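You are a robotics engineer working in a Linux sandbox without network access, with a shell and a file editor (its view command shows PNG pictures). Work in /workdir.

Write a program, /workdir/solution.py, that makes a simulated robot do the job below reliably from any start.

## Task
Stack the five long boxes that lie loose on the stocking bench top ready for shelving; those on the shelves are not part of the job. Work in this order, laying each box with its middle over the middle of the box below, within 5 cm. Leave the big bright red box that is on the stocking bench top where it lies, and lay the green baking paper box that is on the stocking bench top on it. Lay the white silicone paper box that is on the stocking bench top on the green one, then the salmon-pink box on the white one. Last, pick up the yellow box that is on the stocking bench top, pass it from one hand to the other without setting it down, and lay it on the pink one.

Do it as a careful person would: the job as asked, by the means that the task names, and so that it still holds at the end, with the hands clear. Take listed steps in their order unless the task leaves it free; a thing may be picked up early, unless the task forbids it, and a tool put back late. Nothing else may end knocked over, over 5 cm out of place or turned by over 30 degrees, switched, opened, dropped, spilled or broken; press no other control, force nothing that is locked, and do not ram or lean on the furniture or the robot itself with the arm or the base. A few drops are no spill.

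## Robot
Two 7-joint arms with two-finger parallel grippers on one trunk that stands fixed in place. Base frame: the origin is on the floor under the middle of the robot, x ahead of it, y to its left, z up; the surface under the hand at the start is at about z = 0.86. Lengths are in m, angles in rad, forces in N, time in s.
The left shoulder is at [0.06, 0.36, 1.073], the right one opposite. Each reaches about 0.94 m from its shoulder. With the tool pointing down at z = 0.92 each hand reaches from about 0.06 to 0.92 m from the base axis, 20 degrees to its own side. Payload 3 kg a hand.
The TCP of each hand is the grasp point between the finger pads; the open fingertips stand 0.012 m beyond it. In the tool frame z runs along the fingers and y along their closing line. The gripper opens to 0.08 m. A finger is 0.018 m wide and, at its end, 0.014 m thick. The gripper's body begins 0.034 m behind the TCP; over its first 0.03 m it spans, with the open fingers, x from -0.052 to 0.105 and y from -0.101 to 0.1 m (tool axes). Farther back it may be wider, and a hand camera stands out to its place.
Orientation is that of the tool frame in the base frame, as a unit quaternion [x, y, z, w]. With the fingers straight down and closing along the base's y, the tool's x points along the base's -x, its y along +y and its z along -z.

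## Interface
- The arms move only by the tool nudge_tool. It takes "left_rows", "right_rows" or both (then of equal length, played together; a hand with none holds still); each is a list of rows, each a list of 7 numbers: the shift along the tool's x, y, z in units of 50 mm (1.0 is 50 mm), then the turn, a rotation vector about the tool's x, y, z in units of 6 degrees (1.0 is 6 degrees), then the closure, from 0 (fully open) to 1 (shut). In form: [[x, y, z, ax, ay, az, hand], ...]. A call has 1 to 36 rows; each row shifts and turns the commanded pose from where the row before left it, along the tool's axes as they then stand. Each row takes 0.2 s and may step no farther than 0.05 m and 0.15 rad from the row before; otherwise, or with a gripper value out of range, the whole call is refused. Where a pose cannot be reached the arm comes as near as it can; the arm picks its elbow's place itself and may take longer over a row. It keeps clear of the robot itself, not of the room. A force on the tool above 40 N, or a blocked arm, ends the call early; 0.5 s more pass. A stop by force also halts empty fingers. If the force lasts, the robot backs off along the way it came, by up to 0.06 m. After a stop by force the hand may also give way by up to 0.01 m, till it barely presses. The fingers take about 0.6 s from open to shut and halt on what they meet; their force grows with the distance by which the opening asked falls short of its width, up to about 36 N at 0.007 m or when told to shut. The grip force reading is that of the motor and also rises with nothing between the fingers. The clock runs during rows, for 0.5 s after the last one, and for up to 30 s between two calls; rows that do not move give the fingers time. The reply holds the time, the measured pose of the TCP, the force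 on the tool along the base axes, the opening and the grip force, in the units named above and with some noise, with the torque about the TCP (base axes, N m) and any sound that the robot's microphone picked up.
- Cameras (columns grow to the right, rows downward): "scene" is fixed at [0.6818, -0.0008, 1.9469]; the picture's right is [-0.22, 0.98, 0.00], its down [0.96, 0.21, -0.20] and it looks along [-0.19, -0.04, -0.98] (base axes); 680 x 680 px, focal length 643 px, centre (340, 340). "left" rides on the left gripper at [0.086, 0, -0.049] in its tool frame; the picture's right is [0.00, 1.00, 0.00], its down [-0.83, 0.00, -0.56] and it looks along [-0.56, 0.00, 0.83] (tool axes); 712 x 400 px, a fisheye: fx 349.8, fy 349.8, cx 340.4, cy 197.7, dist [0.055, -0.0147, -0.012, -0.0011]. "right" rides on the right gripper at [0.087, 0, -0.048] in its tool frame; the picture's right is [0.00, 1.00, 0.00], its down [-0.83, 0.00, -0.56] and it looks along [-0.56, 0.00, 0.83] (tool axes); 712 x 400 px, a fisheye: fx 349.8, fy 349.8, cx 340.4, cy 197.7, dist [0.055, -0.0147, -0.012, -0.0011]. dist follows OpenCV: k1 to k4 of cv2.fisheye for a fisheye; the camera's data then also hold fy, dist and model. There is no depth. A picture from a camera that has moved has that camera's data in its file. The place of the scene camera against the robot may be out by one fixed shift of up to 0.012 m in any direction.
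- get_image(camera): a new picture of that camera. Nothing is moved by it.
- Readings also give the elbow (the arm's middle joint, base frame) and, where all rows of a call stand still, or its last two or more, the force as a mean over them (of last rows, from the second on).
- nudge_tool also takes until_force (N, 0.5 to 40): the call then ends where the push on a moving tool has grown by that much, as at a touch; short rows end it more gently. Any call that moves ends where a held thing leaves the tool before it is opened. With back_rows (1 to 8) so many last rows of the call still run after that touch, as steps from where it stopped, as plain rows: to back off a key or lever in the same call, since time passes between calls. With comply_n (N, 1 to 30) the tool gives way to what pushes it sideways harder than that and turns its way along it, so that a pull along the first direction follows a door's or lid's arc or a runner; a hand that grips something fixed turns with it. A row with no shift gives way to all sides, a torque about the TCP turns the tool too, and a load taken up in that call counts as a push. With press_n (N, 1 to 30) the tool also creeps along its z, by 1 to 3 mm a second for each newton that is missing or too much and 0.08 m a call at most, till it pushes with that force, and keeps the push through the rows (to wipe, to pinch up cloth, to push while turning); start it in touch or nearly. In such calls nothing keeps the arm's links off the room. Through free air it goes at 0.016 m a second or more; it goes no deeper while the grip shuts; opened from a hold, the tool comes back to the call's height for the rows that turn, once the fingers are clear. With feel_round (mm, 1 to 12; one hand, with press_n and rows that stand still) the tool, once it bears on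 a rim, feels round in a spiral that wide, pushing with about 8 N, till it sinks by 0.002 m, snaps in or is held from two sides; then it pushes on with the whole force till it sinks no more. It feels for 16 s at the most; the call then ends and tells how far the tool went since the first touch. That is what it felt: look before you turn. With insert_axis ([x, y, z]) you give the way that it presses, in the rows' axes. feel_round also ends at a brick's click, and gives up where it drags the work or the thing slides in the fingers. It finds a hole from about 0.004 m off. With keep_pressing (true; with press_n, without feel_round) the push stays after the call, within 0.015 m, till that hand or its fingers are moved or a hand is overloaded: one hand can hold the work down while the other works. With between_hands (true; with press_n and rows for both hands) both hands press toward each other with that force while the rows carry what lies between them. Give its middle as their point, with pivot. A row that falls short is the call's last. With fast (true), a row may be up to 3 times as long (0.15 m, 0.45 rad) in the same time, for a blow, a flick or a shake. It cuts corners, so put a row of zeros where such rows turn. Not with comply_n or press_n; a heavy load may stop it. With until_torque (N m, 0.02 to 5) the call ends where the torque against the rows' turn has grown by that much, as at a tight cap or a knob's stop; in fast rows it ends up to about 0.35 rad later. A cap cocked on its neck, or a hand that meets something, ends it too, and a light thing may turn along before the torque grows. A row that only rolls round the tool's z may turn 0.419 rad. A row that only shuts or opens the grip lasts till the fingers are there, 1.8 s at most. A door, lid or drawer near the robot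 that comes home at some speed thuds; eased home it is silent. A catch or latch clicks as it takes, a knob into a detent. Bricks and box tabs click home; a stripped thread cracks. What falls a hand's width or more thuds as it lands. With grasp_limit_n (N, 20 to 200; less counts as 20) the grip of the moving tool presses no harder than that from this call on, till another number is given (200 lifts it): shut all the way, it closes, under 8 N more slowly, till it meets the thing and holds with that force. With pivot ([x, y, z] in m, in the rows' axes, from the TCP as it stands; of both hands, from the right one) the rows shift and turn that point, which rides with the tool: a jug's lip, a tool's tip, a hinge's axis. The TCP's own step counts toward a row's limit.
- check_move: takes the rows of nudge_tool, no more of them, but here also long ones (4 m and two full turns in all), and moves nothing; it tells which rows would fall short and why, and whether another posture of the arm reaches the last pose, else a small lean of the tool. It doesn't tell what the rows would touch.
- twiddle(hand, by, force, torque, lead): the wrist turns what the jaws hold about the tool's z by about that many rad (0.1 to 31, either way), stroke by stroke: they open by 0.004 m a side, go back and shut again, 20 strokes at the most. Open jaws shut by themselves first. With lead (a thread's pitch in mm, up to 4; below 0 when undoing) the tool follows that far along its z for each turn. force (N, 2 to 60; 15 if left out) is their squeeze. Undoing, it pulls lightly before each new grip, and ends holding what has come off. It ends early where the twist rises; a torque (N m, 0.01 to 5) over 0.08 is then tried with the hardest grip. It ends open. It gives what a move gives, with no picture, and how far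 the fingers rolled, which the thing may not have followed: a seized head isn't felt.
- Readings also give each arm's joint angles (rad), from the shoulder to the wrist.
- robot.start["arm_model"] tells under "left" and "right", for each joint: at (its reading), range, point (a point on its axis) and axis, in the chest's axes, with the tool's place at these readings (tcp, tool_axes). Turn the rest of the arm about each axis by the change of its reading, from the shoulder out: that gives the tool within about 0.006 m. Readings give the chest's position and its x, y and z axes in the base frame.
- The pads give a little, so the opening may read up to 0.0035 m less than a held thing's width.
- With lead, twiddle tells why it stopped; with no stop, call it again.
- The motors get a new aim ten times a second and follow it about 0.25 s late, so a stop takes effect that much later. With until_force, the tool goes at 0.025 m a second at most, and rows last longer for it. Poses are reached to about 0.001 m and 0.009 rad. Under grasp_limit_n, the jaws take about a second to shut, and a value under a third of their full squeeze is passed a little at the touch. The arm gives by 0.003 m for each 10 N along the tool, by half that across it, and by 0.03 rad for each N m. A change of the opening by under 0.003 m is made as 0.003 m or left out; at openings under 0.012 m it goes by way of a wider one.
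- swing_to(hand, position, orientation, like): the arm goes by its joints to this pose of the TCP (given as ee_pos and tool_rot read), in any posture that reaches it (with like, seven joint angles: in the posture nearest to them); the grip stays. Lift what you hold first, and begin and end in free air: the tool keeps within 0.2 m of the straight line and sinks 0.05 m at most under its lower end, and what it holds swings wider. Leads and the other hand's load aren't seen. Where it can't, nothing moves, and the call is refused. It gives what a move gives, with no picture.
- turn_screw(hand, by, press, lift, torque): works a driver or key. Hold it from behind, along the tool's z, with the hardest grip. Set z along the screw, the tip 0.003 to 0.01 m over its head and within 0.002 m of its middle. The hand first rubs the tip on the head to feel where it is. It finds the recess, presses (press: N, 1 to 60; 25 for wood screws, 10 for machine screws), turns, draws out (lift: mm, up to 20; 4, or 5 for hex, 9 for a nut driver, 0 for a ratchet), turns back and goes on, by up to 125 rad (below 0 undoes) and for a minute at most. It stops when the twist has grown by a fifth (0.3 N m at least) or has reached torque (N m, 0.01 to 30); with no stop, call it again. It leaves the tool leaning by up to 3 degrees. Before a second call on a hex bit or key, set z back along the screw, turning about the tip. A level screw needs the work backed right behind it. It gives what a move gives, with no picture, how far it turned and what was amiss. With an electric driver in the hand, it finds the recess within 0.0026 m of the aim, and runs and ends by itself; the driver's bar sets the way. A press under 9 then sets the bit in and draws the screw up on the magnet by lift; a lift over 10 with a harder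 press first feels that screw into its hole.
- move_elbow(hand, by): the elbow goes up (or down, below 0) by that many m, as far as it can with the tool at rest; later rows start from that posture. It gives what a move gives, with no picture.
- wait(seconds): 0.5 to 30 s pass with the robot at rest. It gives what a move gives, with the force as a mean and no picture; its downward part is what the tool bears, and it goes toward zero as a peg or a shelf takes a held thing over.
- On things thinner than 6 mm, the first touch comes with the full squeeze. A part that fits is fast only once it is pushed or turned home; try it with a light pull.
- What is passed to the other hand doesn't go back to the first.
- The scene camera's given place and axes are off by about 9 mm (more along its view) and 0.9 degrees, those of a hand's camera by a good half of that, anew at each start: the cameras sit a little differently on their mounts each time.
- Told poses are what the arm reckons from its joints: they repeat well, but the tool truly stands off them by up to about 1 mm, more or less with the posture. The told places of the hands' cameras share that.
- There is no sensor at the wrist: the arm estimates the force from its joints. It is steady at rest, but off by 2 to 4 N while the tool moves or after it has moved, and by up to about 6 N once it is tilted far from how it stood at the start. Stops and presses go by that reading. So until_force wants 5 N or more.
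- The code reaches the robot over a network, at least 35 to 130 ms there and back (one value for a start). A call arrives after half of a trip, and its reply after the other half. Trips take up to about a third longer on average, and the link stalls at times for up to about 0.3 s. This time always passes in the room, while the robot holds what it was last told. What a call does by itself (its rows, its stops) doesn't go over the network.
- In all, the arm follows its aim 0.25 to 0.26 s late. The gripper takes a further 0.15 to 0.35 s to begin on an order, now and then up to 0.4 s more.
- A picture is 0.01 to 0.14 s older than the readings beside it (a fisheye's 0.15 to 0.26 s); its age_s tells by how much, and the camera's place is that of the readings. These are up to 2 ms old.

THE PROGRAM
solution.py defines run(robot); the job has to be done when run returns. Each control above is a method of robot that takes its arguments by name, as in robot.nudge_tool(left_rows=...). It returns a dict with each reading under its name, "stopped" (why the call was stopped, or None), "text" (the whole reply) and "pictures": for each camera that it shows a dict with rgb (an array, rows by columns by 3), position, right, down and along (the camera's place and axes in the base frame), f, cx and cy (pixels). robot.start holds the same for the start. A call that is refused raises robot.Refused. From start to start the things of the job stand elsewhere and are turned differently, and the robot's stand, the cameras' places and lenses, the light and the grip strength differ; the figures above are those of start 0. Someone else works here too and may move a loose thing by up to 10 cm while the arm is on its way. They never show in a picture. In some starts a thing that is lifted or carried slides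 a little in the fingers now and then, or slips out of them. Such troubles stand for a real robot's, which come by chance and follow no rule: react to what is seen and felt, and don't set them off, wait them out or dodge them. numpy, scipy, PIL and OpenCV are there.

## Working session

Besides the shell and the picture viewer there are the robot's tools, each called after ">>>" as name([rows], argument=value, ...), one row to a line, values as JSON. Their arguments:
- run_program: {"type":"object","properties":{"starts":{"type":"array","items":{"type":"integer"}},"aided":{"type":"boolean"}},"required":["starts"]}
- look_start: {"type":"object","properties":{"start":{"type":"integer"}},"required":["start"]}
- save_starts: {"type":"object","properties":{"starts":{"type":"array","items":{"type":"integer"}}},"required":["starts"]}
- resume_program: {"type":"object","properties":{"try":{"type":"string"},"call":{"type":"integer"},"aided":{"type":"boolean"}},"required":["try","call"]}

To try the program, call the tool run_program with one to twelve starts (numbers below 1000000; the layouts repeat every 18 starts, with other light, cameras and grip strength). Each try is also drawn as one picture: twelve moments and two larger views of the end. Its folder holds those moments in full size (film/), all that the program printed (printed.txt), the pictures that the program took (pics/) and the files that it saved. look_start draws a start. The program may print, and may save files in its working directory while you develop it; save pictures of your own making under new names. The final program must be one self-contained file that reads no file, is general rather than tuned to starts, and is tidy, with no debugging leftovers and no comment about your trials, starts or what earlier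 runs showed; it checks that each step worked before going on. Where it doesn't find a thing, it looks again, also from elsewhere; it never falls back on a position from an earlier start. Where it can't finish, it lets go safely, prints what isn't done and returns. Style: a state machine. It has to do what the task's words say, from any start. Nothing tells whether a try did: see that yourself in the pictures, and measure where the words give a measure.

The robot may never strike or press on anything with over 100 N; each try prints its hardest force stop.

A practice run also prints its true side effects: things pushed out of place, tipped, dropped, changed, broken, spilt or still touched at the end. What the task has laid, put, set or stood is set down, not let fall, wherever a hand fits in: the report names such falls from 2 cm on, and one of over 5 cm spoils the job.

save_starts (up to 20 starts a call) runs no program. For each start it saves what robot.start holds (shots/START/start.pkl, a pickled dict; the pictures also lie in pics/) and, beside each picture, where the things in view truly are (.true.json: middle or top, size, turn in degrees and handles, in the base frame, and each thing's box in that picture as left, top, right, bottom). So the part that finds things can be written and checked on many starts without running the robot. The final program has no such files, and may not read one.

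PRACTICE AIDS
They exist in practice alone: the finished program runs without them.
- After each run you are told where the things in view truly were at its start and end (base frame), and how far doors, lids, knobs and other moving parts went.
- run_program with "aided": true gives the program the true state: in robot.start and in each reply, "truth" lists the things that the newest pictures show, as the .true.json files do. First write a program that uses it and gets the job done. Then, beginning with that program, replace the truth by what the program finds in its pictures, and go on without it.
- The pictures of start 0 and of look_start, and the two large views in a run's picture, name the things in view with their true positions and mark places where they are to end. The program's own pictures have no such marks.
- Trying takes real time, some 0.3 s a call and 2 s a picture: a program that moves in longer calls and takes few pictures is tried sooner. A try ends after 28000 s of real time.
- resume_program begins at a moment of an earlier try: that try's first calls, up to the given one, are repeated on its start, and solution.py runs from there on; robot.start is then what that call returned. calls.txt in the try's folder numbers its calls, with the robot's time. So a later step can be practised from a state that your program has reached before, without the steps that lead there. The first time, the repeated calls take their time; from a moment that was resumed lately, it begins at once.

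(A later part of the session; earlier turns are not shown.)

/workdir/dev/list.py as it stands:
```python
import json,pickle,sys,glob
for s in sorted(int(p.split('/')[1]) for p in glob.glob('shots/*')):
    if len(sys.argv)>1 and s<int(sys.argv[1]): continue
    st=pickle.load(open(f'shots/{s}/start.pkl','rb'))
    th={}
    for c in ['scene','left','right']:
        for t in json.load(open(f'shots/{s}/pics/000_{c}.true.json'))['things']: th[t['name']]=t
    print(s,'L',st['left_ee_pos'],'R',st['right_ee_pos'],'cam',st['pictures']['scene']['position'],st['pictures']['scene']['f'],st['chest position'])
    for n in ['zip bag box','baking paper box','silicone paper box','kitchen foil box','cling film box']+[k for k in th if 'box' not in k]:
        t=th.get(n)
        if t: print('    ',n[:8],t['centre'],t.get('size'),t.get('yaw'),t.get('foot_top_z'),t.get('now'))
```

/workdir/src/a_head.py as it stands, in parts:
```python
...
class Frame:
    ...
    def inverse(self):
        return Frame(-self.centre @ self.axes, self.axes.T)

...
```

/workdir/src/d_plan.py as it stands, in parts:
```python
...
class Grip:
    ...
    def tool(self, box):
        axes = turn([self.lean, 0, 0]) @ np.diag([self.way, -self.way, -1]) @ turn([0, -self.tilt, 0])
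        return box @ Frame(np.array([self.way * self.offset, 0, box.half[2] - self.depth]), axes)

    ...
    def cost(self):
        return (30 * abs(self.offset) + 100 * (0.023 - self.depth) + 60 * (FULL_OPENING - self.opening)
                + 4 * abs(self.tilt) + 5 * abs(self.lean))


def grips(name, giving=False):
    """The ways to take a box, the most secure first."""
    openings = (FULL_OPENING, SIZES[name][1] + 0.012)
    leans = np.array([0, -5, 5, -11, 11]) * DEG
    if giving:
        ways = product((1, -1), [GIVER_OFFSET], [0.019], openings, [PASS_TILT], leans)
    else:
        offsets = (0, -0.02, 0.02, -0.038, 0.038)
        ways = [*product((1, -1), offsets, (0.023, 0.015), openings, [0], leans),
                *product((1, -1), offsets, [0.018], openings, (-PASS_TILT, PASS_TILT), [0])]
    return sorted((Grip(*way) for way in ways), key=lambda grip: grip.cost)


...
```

```bash
cd /workdir && cat src/e_job.py src/z_dev.py dev/build.sh
```

```text
# ---------------------------------------------------------------- the job

MAX_SETBACKS = 14
MAX_STEPS = 250
CARRY_STEP = 0.035   # m in a row, with a box in the hand
SIGHT_HEIGHT = 0.15  # of the TCP over the grasp, for a look at a box
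LOOKOUTS = {"right": ((0.50, -0.50), (0.70, -0.55), (0.50, -0.80), (0.60, -0.20)),
            "left": ((0.50, 0.50), (0.68, 0.50), (0.50, 0.75), (0.60, 0.20))}


class State(Enum):
    SURVEY = auto()   # look over the whole bench
    PLAN = auto()     # choose the next errand
    SIGHT = auto()    # look at the box from close by
    GRASP = auto()    # take it and lift it
    PASS = auto()     # pass it to the other hand
    AIM = auto()      # bring it beside the stack and look at both
    LAY = auto()      # set it down and let go
    VERIFY = auto()   # see that it lies as it should
    RECOVER = auto()  # get the hands free after a setback
    DONE = auto()
    GIVE_UP = auto()


class Job:
    """The state machine. Each state's method does its step, checks it and names the next state."""

    def __init__(self, robot):
        self.arms = Arms(robot)
        self.first_views = [self.arms.view(hand, robot.start) for hand in HANDS]
        self.planner = None
        self.boxes = {}       # where the boxes lie, but for a held one
        self.errand = None
        self.hand = None      # the hand at work
        self.held = None      # the box in that hand, in the tool's axes
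        self.dropped = None   # the name of a box that was last known to be in a hand
        self.passed = False   # whether the last box has gone from hand to hand
        self.confirmed = False  # whether nothing was touched since the last survey
        self.setbacks = 0

    def run(self):
        steps = {State.SURVEY: self.survey, State.PLAN: self.plan, State.SIGHT: self.sight,
                 State.GRASP: self.grasp, State.PASS: self.pass_over, State.AIM: self.aim,
                 State.LAY: self.lay, State.VERIFY: self.verify, State.RECOVER: self.recover}
        state = State.SURVEY
        for _ in range(MAX_STEPS):
            try:
                state = steps[state]()
            except Setback as setback:
                print(f"Setback in {state.name.lower()}: {setback}")
                self.setbacks += 1
                state = State.RECOVER if self.setbacks < MAX_SETBACKS else State.GIVE_UP
            if state in (State.DONE, State.GIVE_UP):
                break
        if state is State.DONE:
            print("The five boxes are stacked.")
        else:
            self.give_up()

    # ---- moving

    def travel(self, hand, goal):
        """Take a hand, and the box in it if there is one, to a pose by a clear way."""
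        held = self.held if hand == self.hand else None
        start = self.arms.aims[hand]
        if self.planner:
            poses = self.planner.route(hand, start, goal, self.boxes.values(), held)
        else:
            poses = [start.moved(max(0.0, goal.centre[2] - 0.1 - start.centre[2]) * UP), goal]
        self.arms.move(hand, poses, CARRY_STEP if held else 0.045)
        if held:
            self.check_hold()

    def park(self, *hands):
        for hand in hands:
            if not self.arms.tool(hand).near(parking(hand), 0.02, 5 * DEG):
                self.travel(hand, parking(hand))

    def check_hold(self):
        if not self.arms.holds(self.hand, self.held.name):
            raise Setback(f"the {self.held.name} box is no longer in the fingers")

    def held_box(self):
        return self.arms.tool(self.hand) @ self.held

    def withdraw(self, hand, opening=FULL_OPENING, outward=0.0):
        """Open the fingers and lift them clear of the box between them."""
        self.arms.set_opening(hand, opening)
        tool = self.arms.aims[hand]
        self.arms.move(hand, [within_reach(hand, tool.moved(0.05 * UP + outward * tool.axes[:, 0]), 0.003)], 0.02)

    # ---- seeing

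    def in_the_way(self, name):
        """The boxes that may hide this one."""
        held = [self.held_box()] if self.held and self.held.name != name else []
        return apart_from(self.boxes, name) + held

    def is_covered(self, box):
        return any(box.bears(other) and abs(wrap(box.yaw - other.yaw, np.pi)) < 20 * DEG
                   for other in self.boxes.values())

    def settled(self, found):
        """The fit, made again lying flat if the box is as good as level on the bench or on another."""
        box, others = found.box, self.in_the_way(found.box.name)
        floors = [BENCH_Z] + [other.top for other in others if other.beside(box.centre) < 0.005]
        floor = min(floors, key=lambda level: abs(level - box.foot))
        if abs(floor - box.foot) > 0.016 or box.slope > 3 * DEG:
            return found
        views = [outline.view for outline in found.outlines]
        return fit(Box.flat(box.name, box.centre, box.yaw, floor), views, LYING, others)

    def find_again(self, view, box, radius=0.13):
        """The fit of a box at or near its known place and at the same height, or None."""
        others = self.in_the_way(box.name)
        if box.slope > 3 * DEG:
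            found = fit(box, [view], ANYHOW, others)
            return found if found.support > 0.7 and found.sides > 30 else None
        found, merit = find(view, box, radius, 45 * DEG, LYING, others)
        return found if merit > 0.15 and found.support > 0.65 else None

    def find_anywhere(self, view, name):
        guess = Box.flat(name, (0.6, -0.08), 0.0)
        found, merit = find(view, guess, 0.7, 90 * DEG, LEVEL, self.in_the_way(name))
        return self.settled(found) if merit > 0.2 else None

    def find_close_up(self, view, box):
        """The fit of a box under the hand's camera, also if it lies aslant or higher than thought."""
        found = self.find_again(view, box)
        if found and found.support > 0.85:
            return found
        options = [found] if found else []
        for rise in (0.0, 0.03, 0.06, -0.03):
            if box.foot + rise > BENCH_Z - 0.01:
                guess = Box.flat(box.name, box.centre, box.yaw, box.foot + rise)
                free, merit = find(view, guess, 0.13, 45 * DEG, ANYHOW, self.in_the_way(box.name))
                if merit > 0.15 and free.box.foot > BENCH_Z - 0.016:
                    options.append(self.settled(free))
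        best = max(options, key=lambda option: option.support, default=None)
        return best if best and best.support > 0.65 else None

    def notice_moves(self, view, skip=None):
        """Follow the boxes that the view shows to have been moved. Returns their names."""
        moved = []
        for name, box in list(self.boxes.items()):
            if name == skip or self.is_covered(box):
                continue
            found = self.find_again(view, box)
            if found and not found.box.near(box, 0.015, 3 * DEG) and found.ends >= 4 and found.support > 0.8:
                self.relocate(found.box)
                moved.append(name)
        return moved

    def relocate(self, box):
        """Note a box's new place; the boxes that it covered are taken to have gone with it."""
        before = self.boxes[box.name]
        beneath = [other for other in self.boxes.values() if other.bears(before) and self.is_covered(other)]
        for other in beneath:
            self.boxes[other.name] = box @ before.inverse() @ other
        self.boxes[box.name] = box

    def sense_hold(self, scene=None):
        """See how the box sits in the fingers: its depth and tip from the hand, its shift from the scene."""
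        tool, guess = self.arms.tool(self.hand), self.held_box()
        box = guess
        close = fit_held(guess, tool.centre, self.arms.look(self.hand))
        if close.support > 0.6 and close.sides >= 12:
            box = self.between_fingers(close.box, guess.local(close.box.centre)[0])
        if scene:
            others = self.in_the_way(box.name)
            (match, score), = search(scene, box, 0.13, 0.0, others)
            if score > 0.1 and abs(box.local(match.centre)[1]) < 0.02:
                slid = box.shifted([box.local(match.centre)[0], 0, 0, 0, 0, 0])
                far = fit(slid, [scene], LYING * [1, 0.2, 0, 0, 0, 0.2], others)
                if far.ends >= 4 and far.support > 0.6:
                    box = self.between_fingers(far.box)
        self.held = tool.inverse() @ box

    def between_fingers(self, box, shift_back=0.0):
        """The box put square and midway between the fingers of the hand at work."""
        tool = self.arms.tool(self.hand)
        held = tool.inverse() @ box.shifted([-shift_back, 0, 0, 0, 0, 0])
        across = np.array([0.0, np.sign(held.axes[1, 1]), 0.0])
        along = held.axes[:, 0] * [1, 0, 1] / np.linalg.norm(held.axes[::2, 0])
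        axes = np.column_stack([along, across, np.cross(along, across)])
        return tool @ replace(held, centre=held.centre * [1, 0, 1], axes=axes)

    def calibrate(self, scene):
        """Fit the three cameras' errors and the boxes' places to each other, from several views."""
        outlines = []
        for view in (scene, *self.first_views, *map(self.arms.look, HANDS)):
            seen = dict(self.boxes)
            for _ in range(2):
                fits = []
                for name, box in seen.items():
                    found, merit = find(view, box, 0.06, 4 * DEG, LEVEL, apart_from(seen, name))
                    if merit > 0.15 and found.support > 0.6:
                        seen[name] = found.box
                        fits.append(found)
            outlines += [found.outlines[0] for found in fits]
        if outlines:
            flat = {name: Box.flat(name, box.centre, box.yaw) for name, box in self.boxes.items()}
            self.boxes, _ = adjust(flat, outlines, 2 * LYING, list(self.arms.cameras.values()))

    def recount_stack(self, scene):
        """Find the top of the stack. The boxes under it are kept; those that are not there are forgotten."""
        pile = stack_of(self.boxes) if "red" in self.boxes else []
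        candidates = pile + [pile[-1].carrying(self.dropped)] if pile and self.dropped else pile
        self.boxes = {}
        for level in range(len(candidates) - 1, 0, -1):
            guess = candidates[level]
            found, merit = find(scene, guess, 0.2, 90 * DEG, LEVEL)
            if merit > 0.2 and abs(found.box.foot - guess.foot) < 0.02:
                self.boxes = {box.name: box for box in candidates[:level + 1]}
                top = fit(Box.flat(guess.name, found.box.centre, found.box.yaw, guess.foot), [scene], LYING).box
                if guess.name == self.dropped or self.find_again(scene, candidates[level - 1], 0.01):
                    self.boxes[top.name] = top
                elif not top.near(guess, 0.015, 3 * DEG):
                    self.relocate(top)
                return

    # ---- the states

    def survey(self):
        self.park(*HANDS)
        scene = self.arms.look("scene")
        self.recount_stack(scene)
        self.dropped = None
        for name in ("red", "green", "yellow", "pink", "white"):
            found = None if name in self.boxes else self.find_anywhere(scene, name)
            if found:
                self.boxes[name] = found.box
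        if not self.planner and self.boxes:
            self.calibrate(scene)
            self.planner = Planner(Bench(scene, self.boxes.values()))
        for hand, places in LOOKOUTS.items():
            for xy in places:
                missing = [name for name in ORDER if name not in self.boxes]
                if missing:
                    self.travel(hand, within_reach(hand, upright_tool([*xy, 1.2], parking(hand).yaw)))
                    view = self.arms.look(hand)
                    for found in filter(None, (self.find_anywhere(view, name) for name in missing)):
                        self.boxes[found.box.name] = found.box
            self.park(hand)
        self.confirmed = True
        return State.PLAN

    def plan(self):
        if "red" not in self.boxes or not self.planner:
            raise Setback("the red box is not to be seen")
        height = len(stack_of(self.boxes))
        if height == len(ORDER):
            return State.DONE if self.confirmed else State.SURVEY
        if ORDER[height] not in self.boxes:
            raise Setback(f"the {ORDER[height]} box is not to be seen")
        self.errand = self.planner.next_errand(self.boxes, not self.passed)
        if not self.errand:
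            raise Setback(f"there is no way to take the {ORDER[height]} box")
        self.hand = self.errand.hand
        return State.SIGHT

    def sight(self):
        hand, box = self.hand, self.boxes[self.errand.name]
        self.park(other_hand(hand))
        above = self.errand.grip.shut().tool(Box.flat(box.name, box.centre, box.yaw, box.foot)).moved(SIGHT_HEIGHT * UP)
        for back in (0.0, -0.08, 0.15):
            self.travel(hand, within_reach(hand, above.shifted([back, 0, 0, 0, 0, 0])))
            view = self.arms.look(hand)
            found = self.find_close_up(view, box)
            if found and found.ends >= 4:
                self.boxes[box.name] = found.box
                moved = self.notice_moves(view, box.name) or not found.box.near(box, 0.01, 2.5 * DEG)
                return State.PLAN if moved else State.GRASP
        raise Setback(f"the {box.name} box is not where it was")

    def grasp(self):
        hand, grip, box = self.hand, self.errand.grip, self.boxes[self.errand.name]
        if abs(self.arms.opening(hand) - grip.opening) > 0.004:
            self.arms.set_opening(hand, grip.opening)
        self.arms.move(hand, [within_reach(hand, grip.tool(box).moved((grip.depth + 0.03) * UP), 0.003)], 0.03)
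        found = self.find_close_up(self.arms.look(hand), box)
        if not found or not found.box.near(box, 0.012, 2.5 * DEG):
            self.boxes[box.name] = found.box if found else box
            return State.PLAN
        self.confirmed = False
        tool = grip.tool(box)
        for _ in range(2):
            if not self.arms.feel(hand, tool, 9, 0.005):
                break
        if not self.arms.tool(hand).near(tool, 0.005, 3 * DEG):
            self.planner.failed.append(tool)
            raise Setback(f"the hand met something on its way down to the {box.name} box")
        self.arms.set_opening(hand, 0.0)
        if not self.arms.holds(hand, box.name):
            raise Setback(f"the fingers did not shut on the {box.name} box")
        expected = grip.shut().tool(box).inverse() @ self.boxes.pop(box.name)
        self.held, self.dropped = expected, box.name
        self.arms.move(hand, [within_reach(hand, tool.moved(0.03 * UP), 0.003)], 0.012)
        self.check_hold()
        scene = self.arms.look("scene")
        self.sense_hold(scene)
        self.notice_moves(scene)
        if not self.held.near(expected, 0.03, 6 * DEG):
            self.arms.feel(hand, tool, 6, 0.005)
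            self.let_go(self.held_box())
            raise Setback(f"the {box.name} box sat badly in the fingers")
        return State.PASS if self.errand.meeting else State.AIM if self.errand.stacking else State.LAY

    def pass_over(self):
        giver, taker, name = self.hand, other_hand(self.hand), self.errand.name
        self.travel(giver, self.errand.meeting @ self.held.inverse())
        self.sense_hold()
        if self.held_box().slope > 2 * DEG:
            self.arms.move(giver, [self.errand.meeting @ self.held.inverse()], 0.015)
        grip = taker_grip(self.errand.grip)
        self.arms.set_opening(taker, grip.opening)
        outward = HANDS[taker] * np.array([0.0, 1.0, 0.0])
        self.travel(taker, grip.tool(self.held_box()).moved(0.1 * UP + 0.08 * outward))
        self.check_hold()
        found = fit(self.held_box(), [self.arms.look(taker)], HELD, reaches=(0.02, 0.01, 0.005, 0.003))
        if found.support < 0.6:
            raise Setback(f"the {taker} hand does not see the {name} box in the {giver} one")
        self.held = self.arms.tool(giver).inverse() @ self.between_fingers(found.box)
        box = self.held_box()
        giver_offset = self.errand.grip.way * box.local(self.arms.tool(giver).centre)[0]
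        grip = replace(grip, offset=GIVER_OFFSET + TAKER_OFFSET - giver_offset)
        if grip.offset > TAKER_OFFSET + 0.016:
            raise Setback(f"the {name} box has slid too far to be passed")
        tool = grip.tool(box)
        self.arms.move(taker, [tool.moved(0.045 * UP + 0.03 * outward), tool.moved(0.045 * UP + 0.008 * outward)], 0.025)
        self.check_hold()
        for _ in range(2):
            if not self.arms.feel(taker, tool, 8, 0.005):
                break
        if not self.arms.tool(taker).near(tool, 0.005, 3 * DEG):
            raise Setback(f"the {taker} hand met something on its way to the {name} box")
        self.arms.set_opening(taker, 0.0)
        if not self.arms.holds(taker, name):
            raise Setback(f"the {taker} hand did not get hold of the {name} box")
        self.hand, self.held = taker, self.arms.tool(taker).inverse() @ box
        self.held = self.arms.tool(taker).inverse() @ self.between_fingers(box)
        self.withdraw(giver, outward=0.02)
        self.check_hold()
        self.passed = True
        self.park(giver)
        self.check_hold()
        self.sense_hold()
        return State.AIM

    def aim(self):
        errand = self.errand
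        below = ORDER[ORDER.index(errand.name) - 1]
        for _ in range(3):
            goal = self.boxes[below].carrying(errand.name)
            errand.goal = goal if abs(wrap(goal.yaw - errand.goal.yaw)) < 90 * DEG else goal.reversed()
            self.travel(self.hand, self.planner.side_step(self.hand, self.held, self.held_box(), errand.goal,
                                                          list(self.boxes.values())))
            scene = self.arms.look("scene")
            self.sense_hold(scene)
            if below not in self.notice_moves(scene):
                return State.LAY
        raise Setback("the stack does not stay in its place")

    def lay(self):
        hand, goal = self.hand, self.errand.goal
        self.travel(hand, (goal @ self.held.inverse()).moved(0.025 * UP))
        self.sense_hold()
        tool = goal @ self.held.inverse()
        self.arms.move(hand, [tool.moved(0.012 * UP)], 0.012)
        for _ in range(3):
            self.check_hold()
            touched = self.arms.feel(hand, tool.moved(-0.012 * UP), 6, 0.003)
            height = self.arms.tool(hand).centre[2] - tool.centre[2]
            if not touched or height < 0.005:
                break
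        self.check_hold()
        if not touched or height > 0.02:
            raise Setback(f"the {goal.name} box did not come to rest where it should")
        if self.errand.stacking and ORDER[ORDER.index(goal.name) - 1] in self.notice_moves(self.arms.look("scene")):
            self.arms.move(hand, [tool.moved(0.025 * UP)], 0.012)
            return State.AIM
        self.let_go(goal)
        return State.VERIFY

    def let_go(self, box):
        self.boxes[box.name] = box
        self.held = self.dropped = None
        self.withdraw(self.hand, self.errand.grip.opening if not self.errand.stacking else FULL_OPENING)

    def verify(self):
        hand, box = self.hand, self.boxes[self.errand.name]
        yaw = self.arms.tool(hand).yaw
        self.travel(hand, within_reach(hand, upright_tool(box.centre + (box.half[2] + 0.13) * UP, yaw)))
        found = self.find_close_up(self.arms.look(hand), box)
        if not found or abs(found.box.foot - box.foot) > 0.012:
            raise Setback(f"the {box.name} box does not lie where it was laid")
        self.boxes[box.name] = found.box
        return State.PLAN

    def recover(self):
        if self.held and not self.arms.holds(self.hand, self.held.name):
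            self.held = None
        for hand in HANDS:
            if not (self.held and hand == self.hand) and self.arms.tool(hand).centre[2] < parking(hand).centre[2] - 0.01:
                self.withdraw(hand, outward=0.02 if self.held else 0.0)
        if not self.held:
            return State.SURVEY
        self.park(other_hand(self.hand))
        obstacles = list(self.boxes.values())
        for spot in self.planner.free_spots(self.held_box(), obstacles, self.boxes["red"]):
            for goal in sorted((spot, spot.reversed()), key=lambda end: abs(wrap(end.yaw - self.held_box().yaw))):
                if self.planner.pose_cost(self.hand, goal @ self.held.inverse(), FULL_OPENING, obstacles) < 1.5:
                    self.errand = replace(self.errand, goal=goal, stacking=False, meeting=None)
                    return State.LAY
        return State.GIVE_UP

    def give_up(self):
        """Set down what is held, clear the hands and say what is left to do."""
        try:
            if self.recover() is State.LAY:
                self.lay()
            elif self.held:
                self.arms.feel(self.hand, self.arms.tool(self.hand).moved((BENCH_Z - 0.01 - self.held_box().foot) * UP), 6, 0.005)
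                self.let_go(self.held_box())
            self.park(*HANDS)
        except Setback as setback:
            print(f"Setback in clearing the hands: {setback}")
        height = len(stack_of(self.boxes)) if "red" in self.boxes else 1
        print("Not done. Not seen to be stacked:", ", ".join(ORDER[height:]) or "the last look at the stack failed")


def run(robot):
    Job(robot).run()


# ---- development wrapper
import builtins, pickle, time as _time, traceback
_LOG = open('log.txt', 'w')
_N = {'red':'zip bag box','green':'baking paper box','white':'silicone paper box','pink':'kitchen foil box','yellow':'cling film box'}
def log(*a): builtins.print(*a, file=_LOG, flush=True)
_J = []
def print(*a):
    log('!!', *a); builtins.print(f"[{_J[0].arms.readings['t']:.0f}s]", *[str(x)[:130] for x in a])
class _Spy:
    def __init__(s, robot):
        s._r = robot; s.start = robot.start; s.Refused = robot.Refused; s.calls = []; s.truth = {}; s.note('start', {}, robot.start)
    def note(s, k, kw, r):
        s.calls.append((k, kw, {a: b for a, b in r.items() if a != 'pictures'}))
        for t in r.get('truth') or []:
            for n, m in _N.items():
                if t['name'] == m:
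                    o = s.truth.get(n); j = _J[0] if _J else None
                    if o and np.linalg.norm(np.subtract(o['centre'], t['centre'])) > 0.004 and j and n in j.boxes and np.linalg.norm(j.boxes[n].centre - t['centre']) > 0.008:
                        log(f"   MOVED {n} call {len(s.calls)-1} t {r.get('t')} {o['centre']} {o['yaw']} -> {t['centre']} {t['yaw']} tilt {t['tilt']} L {r.get('left_ee_pos')} R {r.get('right_ee_pos')}")
                    s.truth[n] = t
        if r.get('stopped'):
            h = 'left' if 'left_rows' in kw else 'right'
            log(f"   stop call {len(s.calls)-1} {r['stopped'][:90]} at {r[h+'_ee_pos']} F {r[h+'_contact_force']}")
    def __getattr__(s, k):
        def f(**kw):
            r = getattr(s._r, k)(**kw); s.note(k, kw, r); return r
        return f
def _err(spy, b):
    t = spy.truth.get(b.name)
    s = f"{b.name[0]}({b.centre[0]:.3f},{b.centre[1]:.3f},{b.centre[2]:.3f},{b.yaw/DEG:.0f},{b.slope/DEG:.1f})"
    if t:
        e = (b.centre - t['centre']) @ b.axes * 1000
        s += f"e[{e[0]:.0f},{e[1]:.0f},{e[2]:.0f},{wrap(b.yaw/DEG-t['yaw'],180):.1f},t{t['tilt']}]"
    return s
def run(robot):
    spy = _Spy(robot); job = Job(spy); _J.append(job)
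    def wrap_state(n):
        f = getattr(job, n)
        def g(*a):
            c = _time.process_time(); r = f(*a); e = job.errand
            s = f"{n:9s} t{job.arms.readings['t']:.0f} call{len(spy.calls)-1} cpu{_time.process_time()-c:.1f} "
            if n == 'survey': s += ' '.join(_err(spy, b) for b in job.boxes.values()) + ' cam ' + str({k: np.round(c.error*[1e3,1e3,1e3,57,57,57],1).tolist() for k, c in job.arms.cameras.items()})
            elif n == 'plan' and r is State.SIGHT: s += f"{e.name} {e.hand} {'stack' if e.stacking else 'aside'} c{e.cost:.1f} grip{np.round([e.grip.way,e.grip.offset,e.grip.depth,e.grip.opening,e.grip.tilt/DEG,e.grip.lean/DEG],3).tolist()} goal {np.round(e.goal.centre,3)} {e.goal.yaw/DEG:.0f} meet {e.meeting and np.round(e.meeting.centre,2)}"
            elif job.held: s += 'held ' + _err(spy, job.held_box()) + f" F{job.arms.readings[job.hand+'_grasp_force']} q{job.arms.readings[job.hand+'_joint angles']}"
            elif e and e.name in job.boxes: s += _err(spy, job.boxes[e.name])
            log(s); return r
        setattr(job, n, g)
    for n in 'survey plan sight grasp pass_over aim lay verify recover'.split(): wrap_state(n)
    try: job.run()
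    except Exception: log(traceback.format_exc()); raise
    finally: pickle.dump(spy.calls, open('calls.pkl', 'wb'))
#!/bin/bash
cd /workdir; cat src/[a-e]_*.py > dev/clean.py
if [ "$1" = clean ]; then cp dev/clean.py solution.py; else cat dev/clean.py src/z_dev.py > solution.py; fi
python3 -m py_compile solution.py && wc -l solution.py
```

```bash
cd /workdir && cat dev/t_plan.py dev/data.py dev/t_scene.py && python3 dev/list.py | head -60 && dev/build.sh && time python3 dev/t_plan.py
```

```text
import sys,time; sys.path.insert(0,'dev')
from data import *; from mont import mont
exec(open('dev/clean.py').read())
def tbox(n,t): return Box.flat(n,t['centre'],t['yaw']*DEG,t['foot_top_z'][0])
class R:
    def __init__(s,st): s.start=st
class FakeBench:
    def __init__(s,p): s.x,s.y=p
    def inland(s,P): return np.maximum(0,np.minimum(P[...,0]-(s.x-0.33),P[...,1]-(s.y-0.85)))
    def room(s,P): return np.minimum(s.inland(P),np.maximum(0,np.minimum(s.x+0.15-P[...,0],s.y+0.15-P[...,1])))
    def cluttered(s,P): return P[...,0]>s.x+0.14
if __name__=='__main__':
  for s in range(18):
    st,th=load(s); boxes={n:tbox(n,t) for n,t in th.items()}; pl=Planner(FakeBench(boxes['pink'].centre[:2])); out=''; t0=time.time()
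    for i in range(9):
        if len(stack_of(boxes))==5: break
        e=pl.next_errand(boxes,True)
        if not e: out+=' STUCK'; break
        g=e.grip; out+=f" {e.name[0]}{e.hand[0].upper()}"+('' if e.stacking else f">({e.goal.centre[0]:.2f},{e.goal.centre[1]:.2f},{e.goal.yaw/DEG:.0f})")+(f"@({e.meeting.centre[0]:.2f},{e.meeting.centre[1]:.2f})" if e.meeting else f"[{g.offset},{g.depth},{g.opening:.3f},{g.tilt/DEG:.0f},{g.lean/DEG:.0f}]" if g.cost>0.01 else '')+f"c{e.cost:.1f}"
        boxes[e.name]=e.goal
    print(s,out,f'{time.time()-t0:.1f}s')
import json,pickle,glob,numpy as np
NAMES={'red':'zip bag box','green':'baking paper box','white':'silicone paper box','pink':'kitchen foil box','yellow':'cling film box'}
def starts(): return sorted(int(p.split('/')[1]) for p in glob.glob('shots/*'))
def load(s):
    st=pickle.load(open(f'shots/{s}/start.pkl','rb')); th={}
    for c in ['scene','left','right']:
        for t in json.load(open(f'shots/{s}/pics/000_{c}.true.json'))['things']: th[t['name']]=t
    return st,{k:th[v] for k,v in NAMES.items() if v in th}
def proj(p,X):
    d=X-p['position']; x,y,z=d@p['right'],d@p['down'],d@p['along']
    if 'dist' in p:
        r=np.hypot(x,y); t=np.arctan2(r,z); k=p['dist']; td=t*(1+k[0]*t**2+k[1]*t**4+k[2]*t**6+k[3]*t**8)
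        return np.stack([p['f']*td*x/r+p['cx'],p['fy']*td*y/r+p['cy']],-1)
    return np.stack([p['f']*x/z+p['cx'],p['f']*y/z+p['cy']],-1)
import sys,time; sys.path.insert(0,'dev')
from data import *; from mont import mont
exec(''.join(open(f'src/{f}.py').read() for f in ['a_head','b_vision','c_body']))
def tbox(n,t): return Box.flat(n,t['centre'],t['yaw']*DEG,t['foot_top_z'][0])
def draw(view,fits,mask=True):
    im=np.ascontiguousarray(view.lens['rgb'][...,::-1]).copy()
    if mask:
        P=grid(np.arange(0,1.3,.01),np.arange(-1,1,.01),[0.9]); s=view.shows(P)
        for u in view.project(P[~s]): cv2.circle(im,tuple(np.int32(np.clip(u,-9,9999)).tolist()),1,(255,0,0),-1)
    for f in fits:
        for o in f.outlines:
            if o.view is view:
                for u,m in zip(o.pixels,o.misfit(f.box)): cv2.circle(im,tuple(np.int32((u-.5)*16).tolist()),16,(255,0,255) if abs(m)<1.2 else (0,0,0),-1,shift=4)
    return im
if __name__=='__main__':
  ims=[]; E=[]
  for s in [int(a) for a in sys.argv[1:]] or starts():
    st,th=load(s); t0=time.time()
    v=View(Camera('scene'),st['pictures']['scene'],robot_balls(st['arm_model'],st,'scene'))
    found=[]; fits=[]; line=''
    for n in ['red','green','yellow','pink','white']:
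        f,sc=find(v,Box.flat(n,(0.6,-0.08),0),0.62,90*DEG,LEVEL,found)
        tb=tbox(n,th[n]); vis=v.shows(tb.underside()+[0,0,.05]).mean()
        if f is None:
            line+=f" |{n[0]} v{vis:.1f} none"+('!!' if vis>0.5 else ''); continue
        fits.append(f)
        e=np.linalg.norm(f.box.centre-tb.centre)
        found.append(f.box)
        line+=f" |{n[0]} v{vis:.1f} s{sc:.2f} q{f.support:.2f} e{e*1000:.0f}"+('!!' if e>0.08 else '')
        E.append((ORDER.index(n),vis,sc,f.support,e))
    if '!!' in line or sys.argv[1:]: print(s,line,round(time.time()-t0,1))
    ims.append(draw(v,fits))
  E=np.array(E)
  for i,n in enumerate(ORDER):
      m=(E[:,0]==i)&(E[:,1]>0.9); print(n,m.sum(),'score',np.percentile(E[m,2],[0,10,50]).round(2),'support',np.percentile(E[m,3],[0,10,50]).round(2),'err',np.percentile(E[m,4],[50,100]).round(3))
  mont(ims[:6],'dev/a.png',3,0.9)
0 L [0.4947, 0.1716, 1.1936] R [0.5392, -0.3229, 1.1518] cam [ 6.8180e-01 -8.0000e-04  1.9469e+00] 642.9 [-0.0001, 0.0001, 1.0728]
     zip bag  [0.67, -0.251, 0.891] [0.37, 0.062, 0.062] 78.0 [0.86, 0.922] None
     baking p [0.465, -0.147, 0.889] [0.36, 0.058, 0.058] -93.0 [0.86, 0.918] None
     silicone [0.832, -0.12, 0.885] [0.345, 0.05, 0.05] -97.0 [0.86, 0.91] None
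     kitchen  [0.755, 0.23, 0.888] [0.32, 0.055, 0.055] -90.0 [0.86, 0.915] None
     cling fi [0.525, 0.251, 0.885] [0.315, 0.05, 0.05] 77.0 [0.86, 0.91] None
     front ca [0.894, 0.205, 1.007] None None None 128.0
1 L [0.6335, 0.1579, 1.1097] R [0.4627, -0.3625, 1.1982] cam [ 0.5986 -0.0541  1.9759] 686.5 [-0.0002, -0.0, 1.073]
     zip bag  [0.566, -0.36, 0.891] [0.37, 0.062, 0.062] 94.0 [0.86, 0.922] None
     baking p [0.413, -0.263, 0.889] [0.36, 0.058, 0.058] -94.0 [0.86, 0.918] None
     silicone [0.709, -0.268, 0.885] [0.345, 0.05, 0.05] -87.0 [0.86, 0.91] None
     kitchen  [0.705, 0.18, 0.888] [0.32, 0.055, 0.055] -90.0 [0.86, 0.915] None
     cling fi [0.467, 0.108, 0.885] [0.315, 0.05, 0.05] 6.0 [0.86, 0.91] None
     front ca [0.844, 0.155, 1.007] None None None 128.0
     delivery [0.66, 0.37, 0.86] [0.127, 0.076, 0.0] -94.0 [0.86, 0.86] None
     rubber s [0.78, 0.365, 0.899] [0.062, 0.032, 0.078] -82.0 [0.86, 0.938] None
     handle b [0.981, 0.155, 0.935] [0.3, 0.052, 0.052] -90.0 [0.903, 0.966] None
     left car [0.955, 0.326, 1.011] None None None 108.0
     right ca [0.955, -0.019, 1.01] None None None 112.0
     open car [0.955, 0.155, 0.916] [0.322, 0.17, 0.112] -90.0 [0.86, 0.972] None
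     clear ke [0.843, 0.454, 0.901] None None None -0.0
2 L [0.5464, 0.2974, 1.1669] R [0.4928, -0.2036, 1.1342] cam [ 0.8078 -0.089   1.8802] 723.7 [-0.0, -0.0001, 1.0728]
     zip bag  [0.591, -0.198, 0.891] [0.37, 0.062, 0.062] 102.0 [0.86, 0.922] None
     baking p [0.528, 0.048, 0.889] [0.36, 0.058, 0.058] 3.0 [0.86, 0.918] None
     silicone [0.78, -0.118, 0.885] [0.345, 0.05, 0.05] -88.0 [0.86, 0.91] None
     kitchen  [0.705, 0.28, 0.888] [0.32, 0.055, 0.055] -90.0 [0.86, 0.915] None
     cling fi [0.509, 0.205, 0.885] [0.315, 0.05, 0.05] -29.0 [0.86, 0.91] None
     front ca [0.844, 0.255, 1.007] None None None 128.0
     delivery [0.66, 0.47, 0.86] [0.127, 0.076, 0.0] -94.0 [0.86, 0.86] None
     rubber s [0.78, 0.465, 0.899] [0.062, 0.032, 0.078] -82.0 [0.86, 0.938] None
     ink pad [0.47, 0.6, 0.868] [0.11, 0.144, 0.016] -90.0 [0.86, 0.876] None
     handle b [0.929, 0.257, 0.935] [0.3, 0.052, 0.052] -90.0 [0.909, 0.961] None
3 L [0.4989, 0.1404, 1.1041] R [0.4507, -0.3093, 1.1122] cam [ 0.6563 -0.094   1.9407] 633.1 [0.0001, -0.0001, 1.0729]
     zip bag  [0.684, -0.181, 0.891] [0.37, 0.062, 0.062] 88.0 [0.86, 0.922] None
     baking p [0.487, -0.232, 0.889] [0.36, 0.058, 0.058] -66.0 [0.86, 0.918] None
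     silicone [0.79, -0.2, 0.885] [0.345, 0.05, 0.05] -90.0 [0.86, 0.91] None
     kitchen  [0.755, 0.18, 0.888] [0.32, 0.055, 0.055] -90.0 [0.86, 0.915] None
     cling fi [0.499, 0.217, 0.885] [0.315, 0.05, 0.05] 107.0 [0.86, 0.91] None
     delivery [0.71, 0.37, 0.86] [0.127, 0.076, 0.0] -94.0 [0.86, 0.86] None
     front ca [0.894, 0.155, 1.007] None None None 128.0
     ink pad [0.52, 0.5, 0.868] [0.11, 0.144, 0.016] -90.0 [0.86, 0.876] None
4 L [0.5141, 0.017, 1.1542] R [0.4367, -0.3611, 1.202] cam [0.7373 0.0088 1.9879] 615.0 [-0.0, 0.0, 1.073]
     zip bag  [0.672, -0.485, 0.891] [0.37, 0.062, 0.062] 98.0 [0.86, 0.922] None
     baking p [0.506, -0.39, 0.889] [0.36, 0.058, 0.058] -89.0 [0.86, 0.918] None
     silicone [0.8, -0.183, 0.885] [0.345, 0.05, 0.05] -88.0 [0.86, 0.91] None
     kitchen  [0.705, 0.08, 0.888] [0.32, 0.055, 0.055] -90.0 [0.86, 0.915] None
     cling fi [0.413, 0.172, 0.885] [0.315, 0.05, 0.05] -95.0 [0.86, 0.91] None
     front ca [0.844, 0.055, 1.007] None None None 128.0
     delivery [0.66, 0.27, 0.86] [0.127, 0.076, 0.0] -94.0 [0.86, 0.86] None
     rubber s [0.78, 0.265, 0.899] [0.062, 0.032, 0.078] -82.0 [0.86, 0.938] None
5 L [0.5162, 0.0564, 1.1939] R [0.4341, -0.4361, 1.1607] cam [ 0.4687 -0.2091  1.918 ] 627.0 [0.0, 0.0, 1.0729]
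     zip bag  [0.593, -0.29, 0.891] [0.37, 0.062, 0.062] -90.0 [0.86, 0.922] None
     baking p [0.447, -0.324, 0.889] [0.36, 0.058, 0.058] 110.0 [0.86, 0.918] None
     silicone [0.759, -0.269, 0.885] [0.345, 0.05, 0.05] 89.0 [0.86, 0.91] None
     kitchen  [0.705, 0.08, 0.888] [0.32, 0.055, 0.055] -90.0 [0.86, 0.915] None
     cling fi [0.498, 0.028, 0.885] [0.315, 0.05, 0.05] -40.0 [0.86, 0.91] None
     front ca [0.844, 0.055, 1.007] None None None 128.0
     delivery [0.66, 0.27, 0.86] [0.127, 0.076, 0.0] -94.0 [0.86, 0.86] None
6 L [0.3345, 0.0303, 1.1158] R [0.4243, -0.3193, 1.153] cam [0.6211 0.0463 2.0177] 642.4 [-0.0001, 0.0001, 1.0729]
     zip bag  [0.643, -0.29, 0.891] [0.37, 0.062, 0.062] -90.0 [0.86, 0.922] None
1464 solution.py
0  wR>(0.82,-0.36,-90)[0.038,0.015,0.080,0,0]c5.9 gRc0.1 wRc1.1 pL>(0.64,0.16,-105)c0.3 pRc0.7 yL@(0.56,0.16)c2.9 1.2s
1  gR[0,0.023,0.080,0,5]c0.7 wRc0.6 pL>(0.74,0.04,-90)c0.2 pR[0,0.023,0.080,0,5]c0.6 yL@(0.50,0.08)c3.7 0.6s
2  gR[0,0.023,0.080,0,-5]c2.9 wRc1.4 pL[0.02,0.023,0.080,0,0]c1.4 yR@(0.50,0.24)c3.5 0.4s
3  wR>(0.82,-0.44,-90)[0,0.015,0.080,0,-5]c2.8 gRc0.3 wRc1.0 pL>(0.50,-0.18,-90)c0.0 pRc0.0 yL@(0.53,0.00)c2.9 1.2s
4  gRc0.4 wRc2.2 pRc0.5 yL@(0.50,0.00)c2.8 0.1s
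5  gR[0,0.023,0.080,0,-5]c0.9 wRc0.6 pRc0.4 yL@(0.53,0.16)c3.2 0.1s
6  gRc0.0 wRc0.8 pR[0,0.023,0.080,0,11]c1.7 yL@(0.56,0.16)c2.8 0.1s
7  wR>(0.72,-0.38,90)[0,0.023,0.080,0,11]c2.8 gR[0,0.023,0.080,0,5]c0.6 wRc0.9 pRc0.2 yL@(0.38,0.00)c3.7 0.8s
8  gLc0.2 wR[0,0.023,0.080,0,-5]c2.0 pLc0.9 yL@(0.56,0.24)c3.1 0.1s
9  gR[0,0.023,0.080,0,-11]c1.0 wRc0.4 pR[0,0.023,0.080,0,11]c1.7 yL@(0.56,0.16)c2.8 0.2s
10  gL[0,0.023,0.080,0,5]c0.8 wRc0.5 pLc0.0 yR@(0.56,0.32)c3.2 0.1s
11  gRc0.1 wRc0.7 pLc0.0 yR@(0.47,0.36)c2.9 0.2s
12  gR[0,0.023,0.080,0,-5]c0.9 wRc1.0 pRc0.0 yL@(0.47,0.16)c3.2 0.1s
13  gR[0,0.023,0.080,0,5]c0.9 wRc0.8 pL[0.038,0.023,0.080,0,0]c1.5 yL@(0.56,0.32)c2.8 0.2s
14  gRc0.1 wR[0,0.023,0.080,0,5]c1.7 pL>(0.56,0.00,-90)c0.7 pRc0.3 yL@(0.59,0.08)c2.8 0.5s
15  wR>(0.56,0.06,90)[0,0.015,0.080,0,11]c2.8 gRc0.1 wR[0,0.015,0.080,0,0]c1.1 pR[0,0.023,0.080,0,11]c1.3 yL@(0.50,0.00)c2.8 0.6s
16  gR[0,0.023,0.080,0,11]c1.1 wR[-0.02,0.023,0.080,0,0]c1.4 pLc0.1 yL@(0.47,0.32)c3.1 0.2s
17  gRc0.3 wRc1.8 pR[0.02,0.023,0.080,0,11]c2.7 yL@(0.44,0.16)c3.0 0.2sTraceback (most recent call last):
  File "/workdir/dev/list.py", line 8, in <module>
    print(s,'L',st['left_ee_pos'],'R',st['right_ee_pos'],'cam',st['pictures']['scene']['position'],st['pictures']['scene']['f'],st['chest position'])
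    ~~~~~^^^^^^^^^^^^^^^^^^^^^^^^^^^^^^^^^^^^^^^^^^^^^^^^^^^^^^^^^^^^^^^^^^^^^^^^^^^^^^^^^^^^^^^^^^^^^^^^^^^^^^^^^^^^^^^^^^^^^^^^^^^^^^^^^^^^^^^^^^^^
BrokenPipeError: [Errno 32] Broken pipe

real	0m7.540s
user	0m6.803s
sys	0m0.376s
```

View /workdir/start0/pics/000_scene.png

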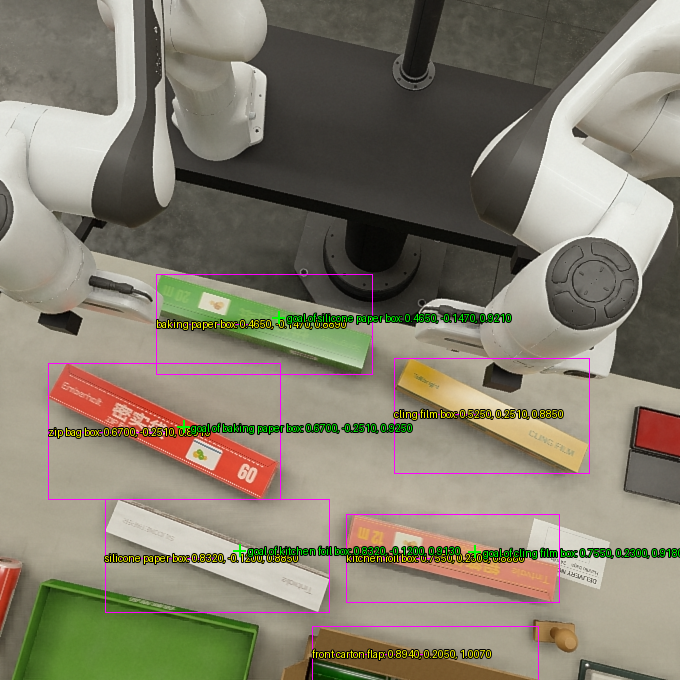

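```bash
cd /workdir && python3 - <<'E'
import re
p='src/d_plan.py'; s=open(p).read()
s=s.replace("+ 4 * abs(self.tilt) + 5 * abs(self.lean))","+ 5 * abs(self.tilt) + 14 * abs(self.lean))")
s=s.replace("ways = [*product((1, -1), offsets, (0.023, 0.015), openings, [0], leans),","ways = [*product((1, -1), offsets, (0.023, 0.019, 0.015), openings, [0], leans),")
open(p,'w').write(s)
p='src/e_job.py'; s=open(p).read()
s=s.replace("""        self.hand, self.held = taker, self.arms.tool(taker).inverse() @ box
""","""        self.hand = taker
""")
open(p,'w').write(s)
E
dev/build.sh && python3 dev/t_plan.py
```

```text
1464 solution.py
0  wR>(0.82,-0.36,-90)[0.038,0.015,0.080,0,0]c5.9 gRc0.1 wRc1.1 pL>(0.64,0.16,-105)c0.3 pRc0.7 yL@(0.56,0.16)c3.1 1.1s
1  gR[0,0.015,0.080,0,0]c1.2 wRc0.6 pL>(0.74,0.04,-90)c0.2 pRc0.8 yL@(0.50,0.08)c3.9 0.5s
2  gR[0,0.019,0.080,0,0]c3.2 wRc1.4 pL[0.02,0.023,0.080,0,0]c1.4 yR@(0.50,0.24)c3.7 0.3s
3  wR>(0.82,-0.44,-90)[0,0.015,0.080,0,0]c3.1 gRc0.3 wRc1.0 pL>(0.50,-0.18,-90)c0.0 pRc0.0 yL@(0.53,0.00)c3.0 1.3s
4  gRc0.4 wRc2.2 pRc0.5 yL@(0.50,0.00)c2.9 0.1s
5  gR[-0.02,0.023,0.080,0,0]c1.1 wRc0.6 pRc0.4 yL@(0.53,0.16)c3.4 0.2s
6  gRc0.0 wRc0.8 pR[0,0.023,0.080,0,11]c3.4 yL@(0.56,0.16)c3.0 0.2s
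7  wR>(0.72,-0.38,90)[0.02,0.015,0.080,0,0]c3.8 gRc0.8 wRc0.9 pRc0.2 yL@(0.38,0.00)c3.9 0.9s
8  gLc0.2 wR[0,0.023,0.080,0,-5]c2.8 pLc0.9 yL@(0.56,0.24)c3.3 0.2s
9  gR[0,0.019,0.080,0,0]c1.5 wRc0.4 pR[0.02,0.023,0.080,0,5]c2.9 yL@(0.56,0.16)c2.9 0.3s
10  gL[0,0.015,0.080,0,0]c1.3 wRc0.5 pLc0.0 yR@(0.56,0.32)c3.3 0.2s
11  gRc0.1 wRc0.7 pLc0.0 yR@(0.47,0.36)c3.0 0.2s
12  gR[0,0.015,0.080,0,0]c1.3 wRc1.0 pRc0.0 yL@(0.47,0.16)c3.3 0.2s
13  gR[0,0.015,0.080,0,0]c1.4 wRc0.8 pL[0.038,0.023,0.080,0,0]c1.5 yL@(0.56,0.32)c2.9 0.2s
14  gRc0.1 wR[0,0.023,0.080,0,5]c2.5 pL>(0.56,0.00,-90)c0.7 pRc0.3 yL@(0.59,0.08)c2.9 0.5s
15  wR>(0.56,0.06,90)[0,0.015,0.080,0,5]c4.0 gRc0.1 wR[0,0.019,0.080,0,0]c0.8 pR[0.038,0.023,0.080,0,0]c1.8 yL@(0.50,0.00)c2.9 0.7s
16  gR[0,0.019,0.080,0,0]c1.6 wR[-0.02,0.023,0.080,0,0]c1.4 pLc0.1 yL@(0.47,0.32)c3.2 0.2s
17  gRc0.3 wRc1.8 pL[0.038,0.018,0.080,8,0]c3.0 yL@(0.44,0.16)c3.1 0.2s
```

>>> run_program(starts=[4], aided=true)

```text
start 4: the program crashed; ended at 25 s after 14 calls; force stops 0; side effects: box green is still touched; picture: runs/008_start4/film.png
truly, at the start (base frame, m): baking paper box middle [0.506, -0.39, 0.889], turned -89.0 degrees; zip bag box middle [0.672, -0.485, 0.891], turned 98.0 degrees; silicone paper box middle [0.8, -0.183, 0.885], turned -88.0 degrees; kitchen foil box middle [0.705, 0.08, 0.888], turned -90.0 degrees; cling film box middle [0.413, 0.172, 0.885], turned -95.0 degrees; front carton flap middle [0.844, 0.055, 1.007], turned to 128.0 degrees (shut 0.0, open 150.0); delivery note middle [0.66, 0.27, 0.86], turned -94.0 degrees; rubber stamp middle [0.78, 0.265, 0.899], turned -82.0 degrees
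truly, at the end (base frame, m): baking paper box middle [0.505, -0.391, 0.918], turned -89.0 degrees; zip bag box middle [0.672, -0.485, 0.891], turned 98.0 degrees; silicone paper box middle [0.8, -0.183, 0.885], turned -88.0 degrees; kitchen foil box middle [0.705, 0.08, 0.888], turned -90.0 degrees; cling film box middle [0.413, 0.172, 0.885], turned -95.0 degrees; sponge middle [0.47, 0.55, 0.876]; ink pad middle [0.47, 0.4, 0.868], turned -90.0 degrees
truly, parts that move: front carton flap turns from 0 (shut) to 150 (open) degrees: 128 at the start, 128 to 128 on the way, 128 at the end
Traceback (most recent call last):
  File "solution.py", line 1462, in run
    try: job.run()
         ~~~~~~~^^
  File "solution.py", line 1026, in run
    state = steps[state]()
  File "solution.py", line 1453, in g
    c = _time.process_time(); r = f(*a); e = job.errand
                                  ~^^^^
  File "solution.py", line 1334, in aim
    self.travel(self.hand, self.planner.side_step(self.hand, self.held, self.held_box(), errand.goal,
                           ~~~~~~~~~~~~~~~~~~~~~~^^^^^^^^^^^^^^^^^^^^^^^^^^^^^^^^^^^^^^^^^^^^^^^^^^^^
  File "solution.py", line 971, in side_step
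    + 0.6 * ramp(self.bench.inland(place.centre), 0.06, 0.0)
                 ~~~~~~~~~~~~~~~~~^^^^^^^^^^^^^^
  File "solution.py", line 498, in inland
    return self._read(self.to_edge, points)
           ~~~~~~~~~~^^^^^^^^^^^^^^^^^^^^^^
  File "solution.py", line 494, in _read
    return sample(distances, (points[..., 1::-1] - [self.YS[0], self.XS[0]]) / self.CELL + 0.5)
  File "solution.py", line 176, in sample
    return values.reshape(*pixels.shape[:-1], *image.shape[2:])
           ~~~~~~~~~~~~~~^^^^^^^^^^^^^^^^^^^^^^^^^^^^^^^^^^^^^^
TypeError: reshape() takes exactly 1 argument (0 given)
```

```bash
cd /workdir && cat runs/008_start4/log.txt | head -20; sed -i 's/return values.reshape(\*pixels.shape\[:-1\], \*image.shape\[2:\])/return values.reshape(pixels.shape[:-1] + image.shape[2:])/' src/b_vision.py && dev/build.sh
```

```text
survey    t8 call5 cpu3.9 r(0.674,-0.485,0.891,-82,0.0)e[1,2,0,-0.2,t0] g(0.506,-0.390,0.889,-89,0.0)e[0,0,0,0.1,t0] y(0.414,0.174,0.885,86,0.0)e[2,-1,0,0.5,t0] p(0.706,0.082,0.887,-90,0.0)e[-2,1,-1,-0.0,t0] w(0.802,-0.182,0.885,-88,0.0)e[-1,2,0,-0.2,t0] cam {'scene': [5.9, 10.2, 5.5, 0.1, -0.1, 0.4], 'right': [-2.3, 6.6, 4.4, 0.4, 1.0, -0.2], 'left': [4.5, -2.5, 1.9, 0.0, 0.1, 0.1]}
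plan      t8 call5 cpu0.0 green right stack c0.1 grip[1.0, 0.0, 0.023, 0.08, 0.0, 0.0] goal [ 0.674 -0.485  0.951] -82 meet None
sight     t14 call7 cpu0.6 g(0.505,-0.389,0.889,-89,0.0)e[-1,-1,0,0.2,t0]
grasp     t25 call14 cpu1.0 held g(0.505,-0.390,0.920,-89,0.2)e[-1,-0,2,-0.0,t0] F21.0 q[0.553, -0.07, -0.627, 2.567, -0.077, 0.632, -1.597]
Traceback (most recent call last):
  File "solution.py", line 1462, in run
    try: job.run()
         ~~~~~~~^^
  File "solution.py", line 1026, in run
    state = steps[state]()
  File "solution.py", line 1453, in g
    c = _time.process_time(); r = f(*a); e = job.errand
                                  ~^^^^
  File "solution.py", line 1334, in aim
    self.travel(self.hand, self.planner.side_step(self.hand, self.held, self.held_box(), errand.goal,
                           ~~~~~~~~~~~~~~~~~~~~~~^^^^^^^^^^^^^^^^^^^^^^^^^^^^^^^^^^^^^^^^^^^^^^^^^^^^
  File "solution.py", line 971, in side_step
    + 0.6 * ramp(self.bench.inland(place.centre), 0.06, 0.0)
1464 solution.py
```

>>> run_program(starts=[4], aided=true)

```text
start 4: the program ran to its end; ended at 455 s after 353 calls; force stops 0; side effects: none; picture: runs/009_start4/film.png
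truly, at the start (base frame, m): baking paper box middle [0.506, -0.39, 0.889], turned -89.0 degrees; zip bag box middle [0.672, -0.485, 0.891], turned 98.0 degrees; silicone paper box middle [0.8, -0.183, 0.885], turned -88.0 degrees; kitchen foil box middle [0.705, 0.08, 0.888], turned -90.0 degrees; cling film box middle [0.413, 0.172, 0.885], turned -95.0 degrees; front carton flap middle [0.844, 0.055, 1.007], turned to 128.0 degrees (shut 0.0, open 150.0); delivery note middle [0.66, 0.27, 0.86], turned -94.0 degrees; rubber stamp middle [0.78, 0.265, 0.899], turned -82.0 degrees
truly, at the end (base frame, m): baking paper box middle [0.674, -0.486, 0.951], turned -82.0 degrees; zip bag box middle [0.672, -0.485, 0.891], turned 98.0 degrees; silicone paper box middle [0.8, -0.183, 0.885], turned -88.0 degrees; kitchen foil box middle [0.705, 0.08, 0.888], turned -90.0 degrees; cling film box middle [0.413, 0.172, 0.885], turned -95.0 degrees; sponge middle [0.47, 0.55, 0.876]; ink pad middle [0.47, 0.4, 0.868], turned -90.0 degrees
truly, parts that move: front carton flap turns from 0 (shut) to 150 (open) degrees: 128 at the start, 128 to 128 on the way, 128 at the end; right carton flap turns from 0 (shut) to 150 (open) degrees: 112 at the start, 112 to 112 on the way, 112 at the end; back carton flap turns from 0 (shut) to 150 (open) degrees: 102 at the start, 102 to 102 on the way, 102 at the end
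[455s] Not done. Not seen to be stacked: white, pink, yellow
```

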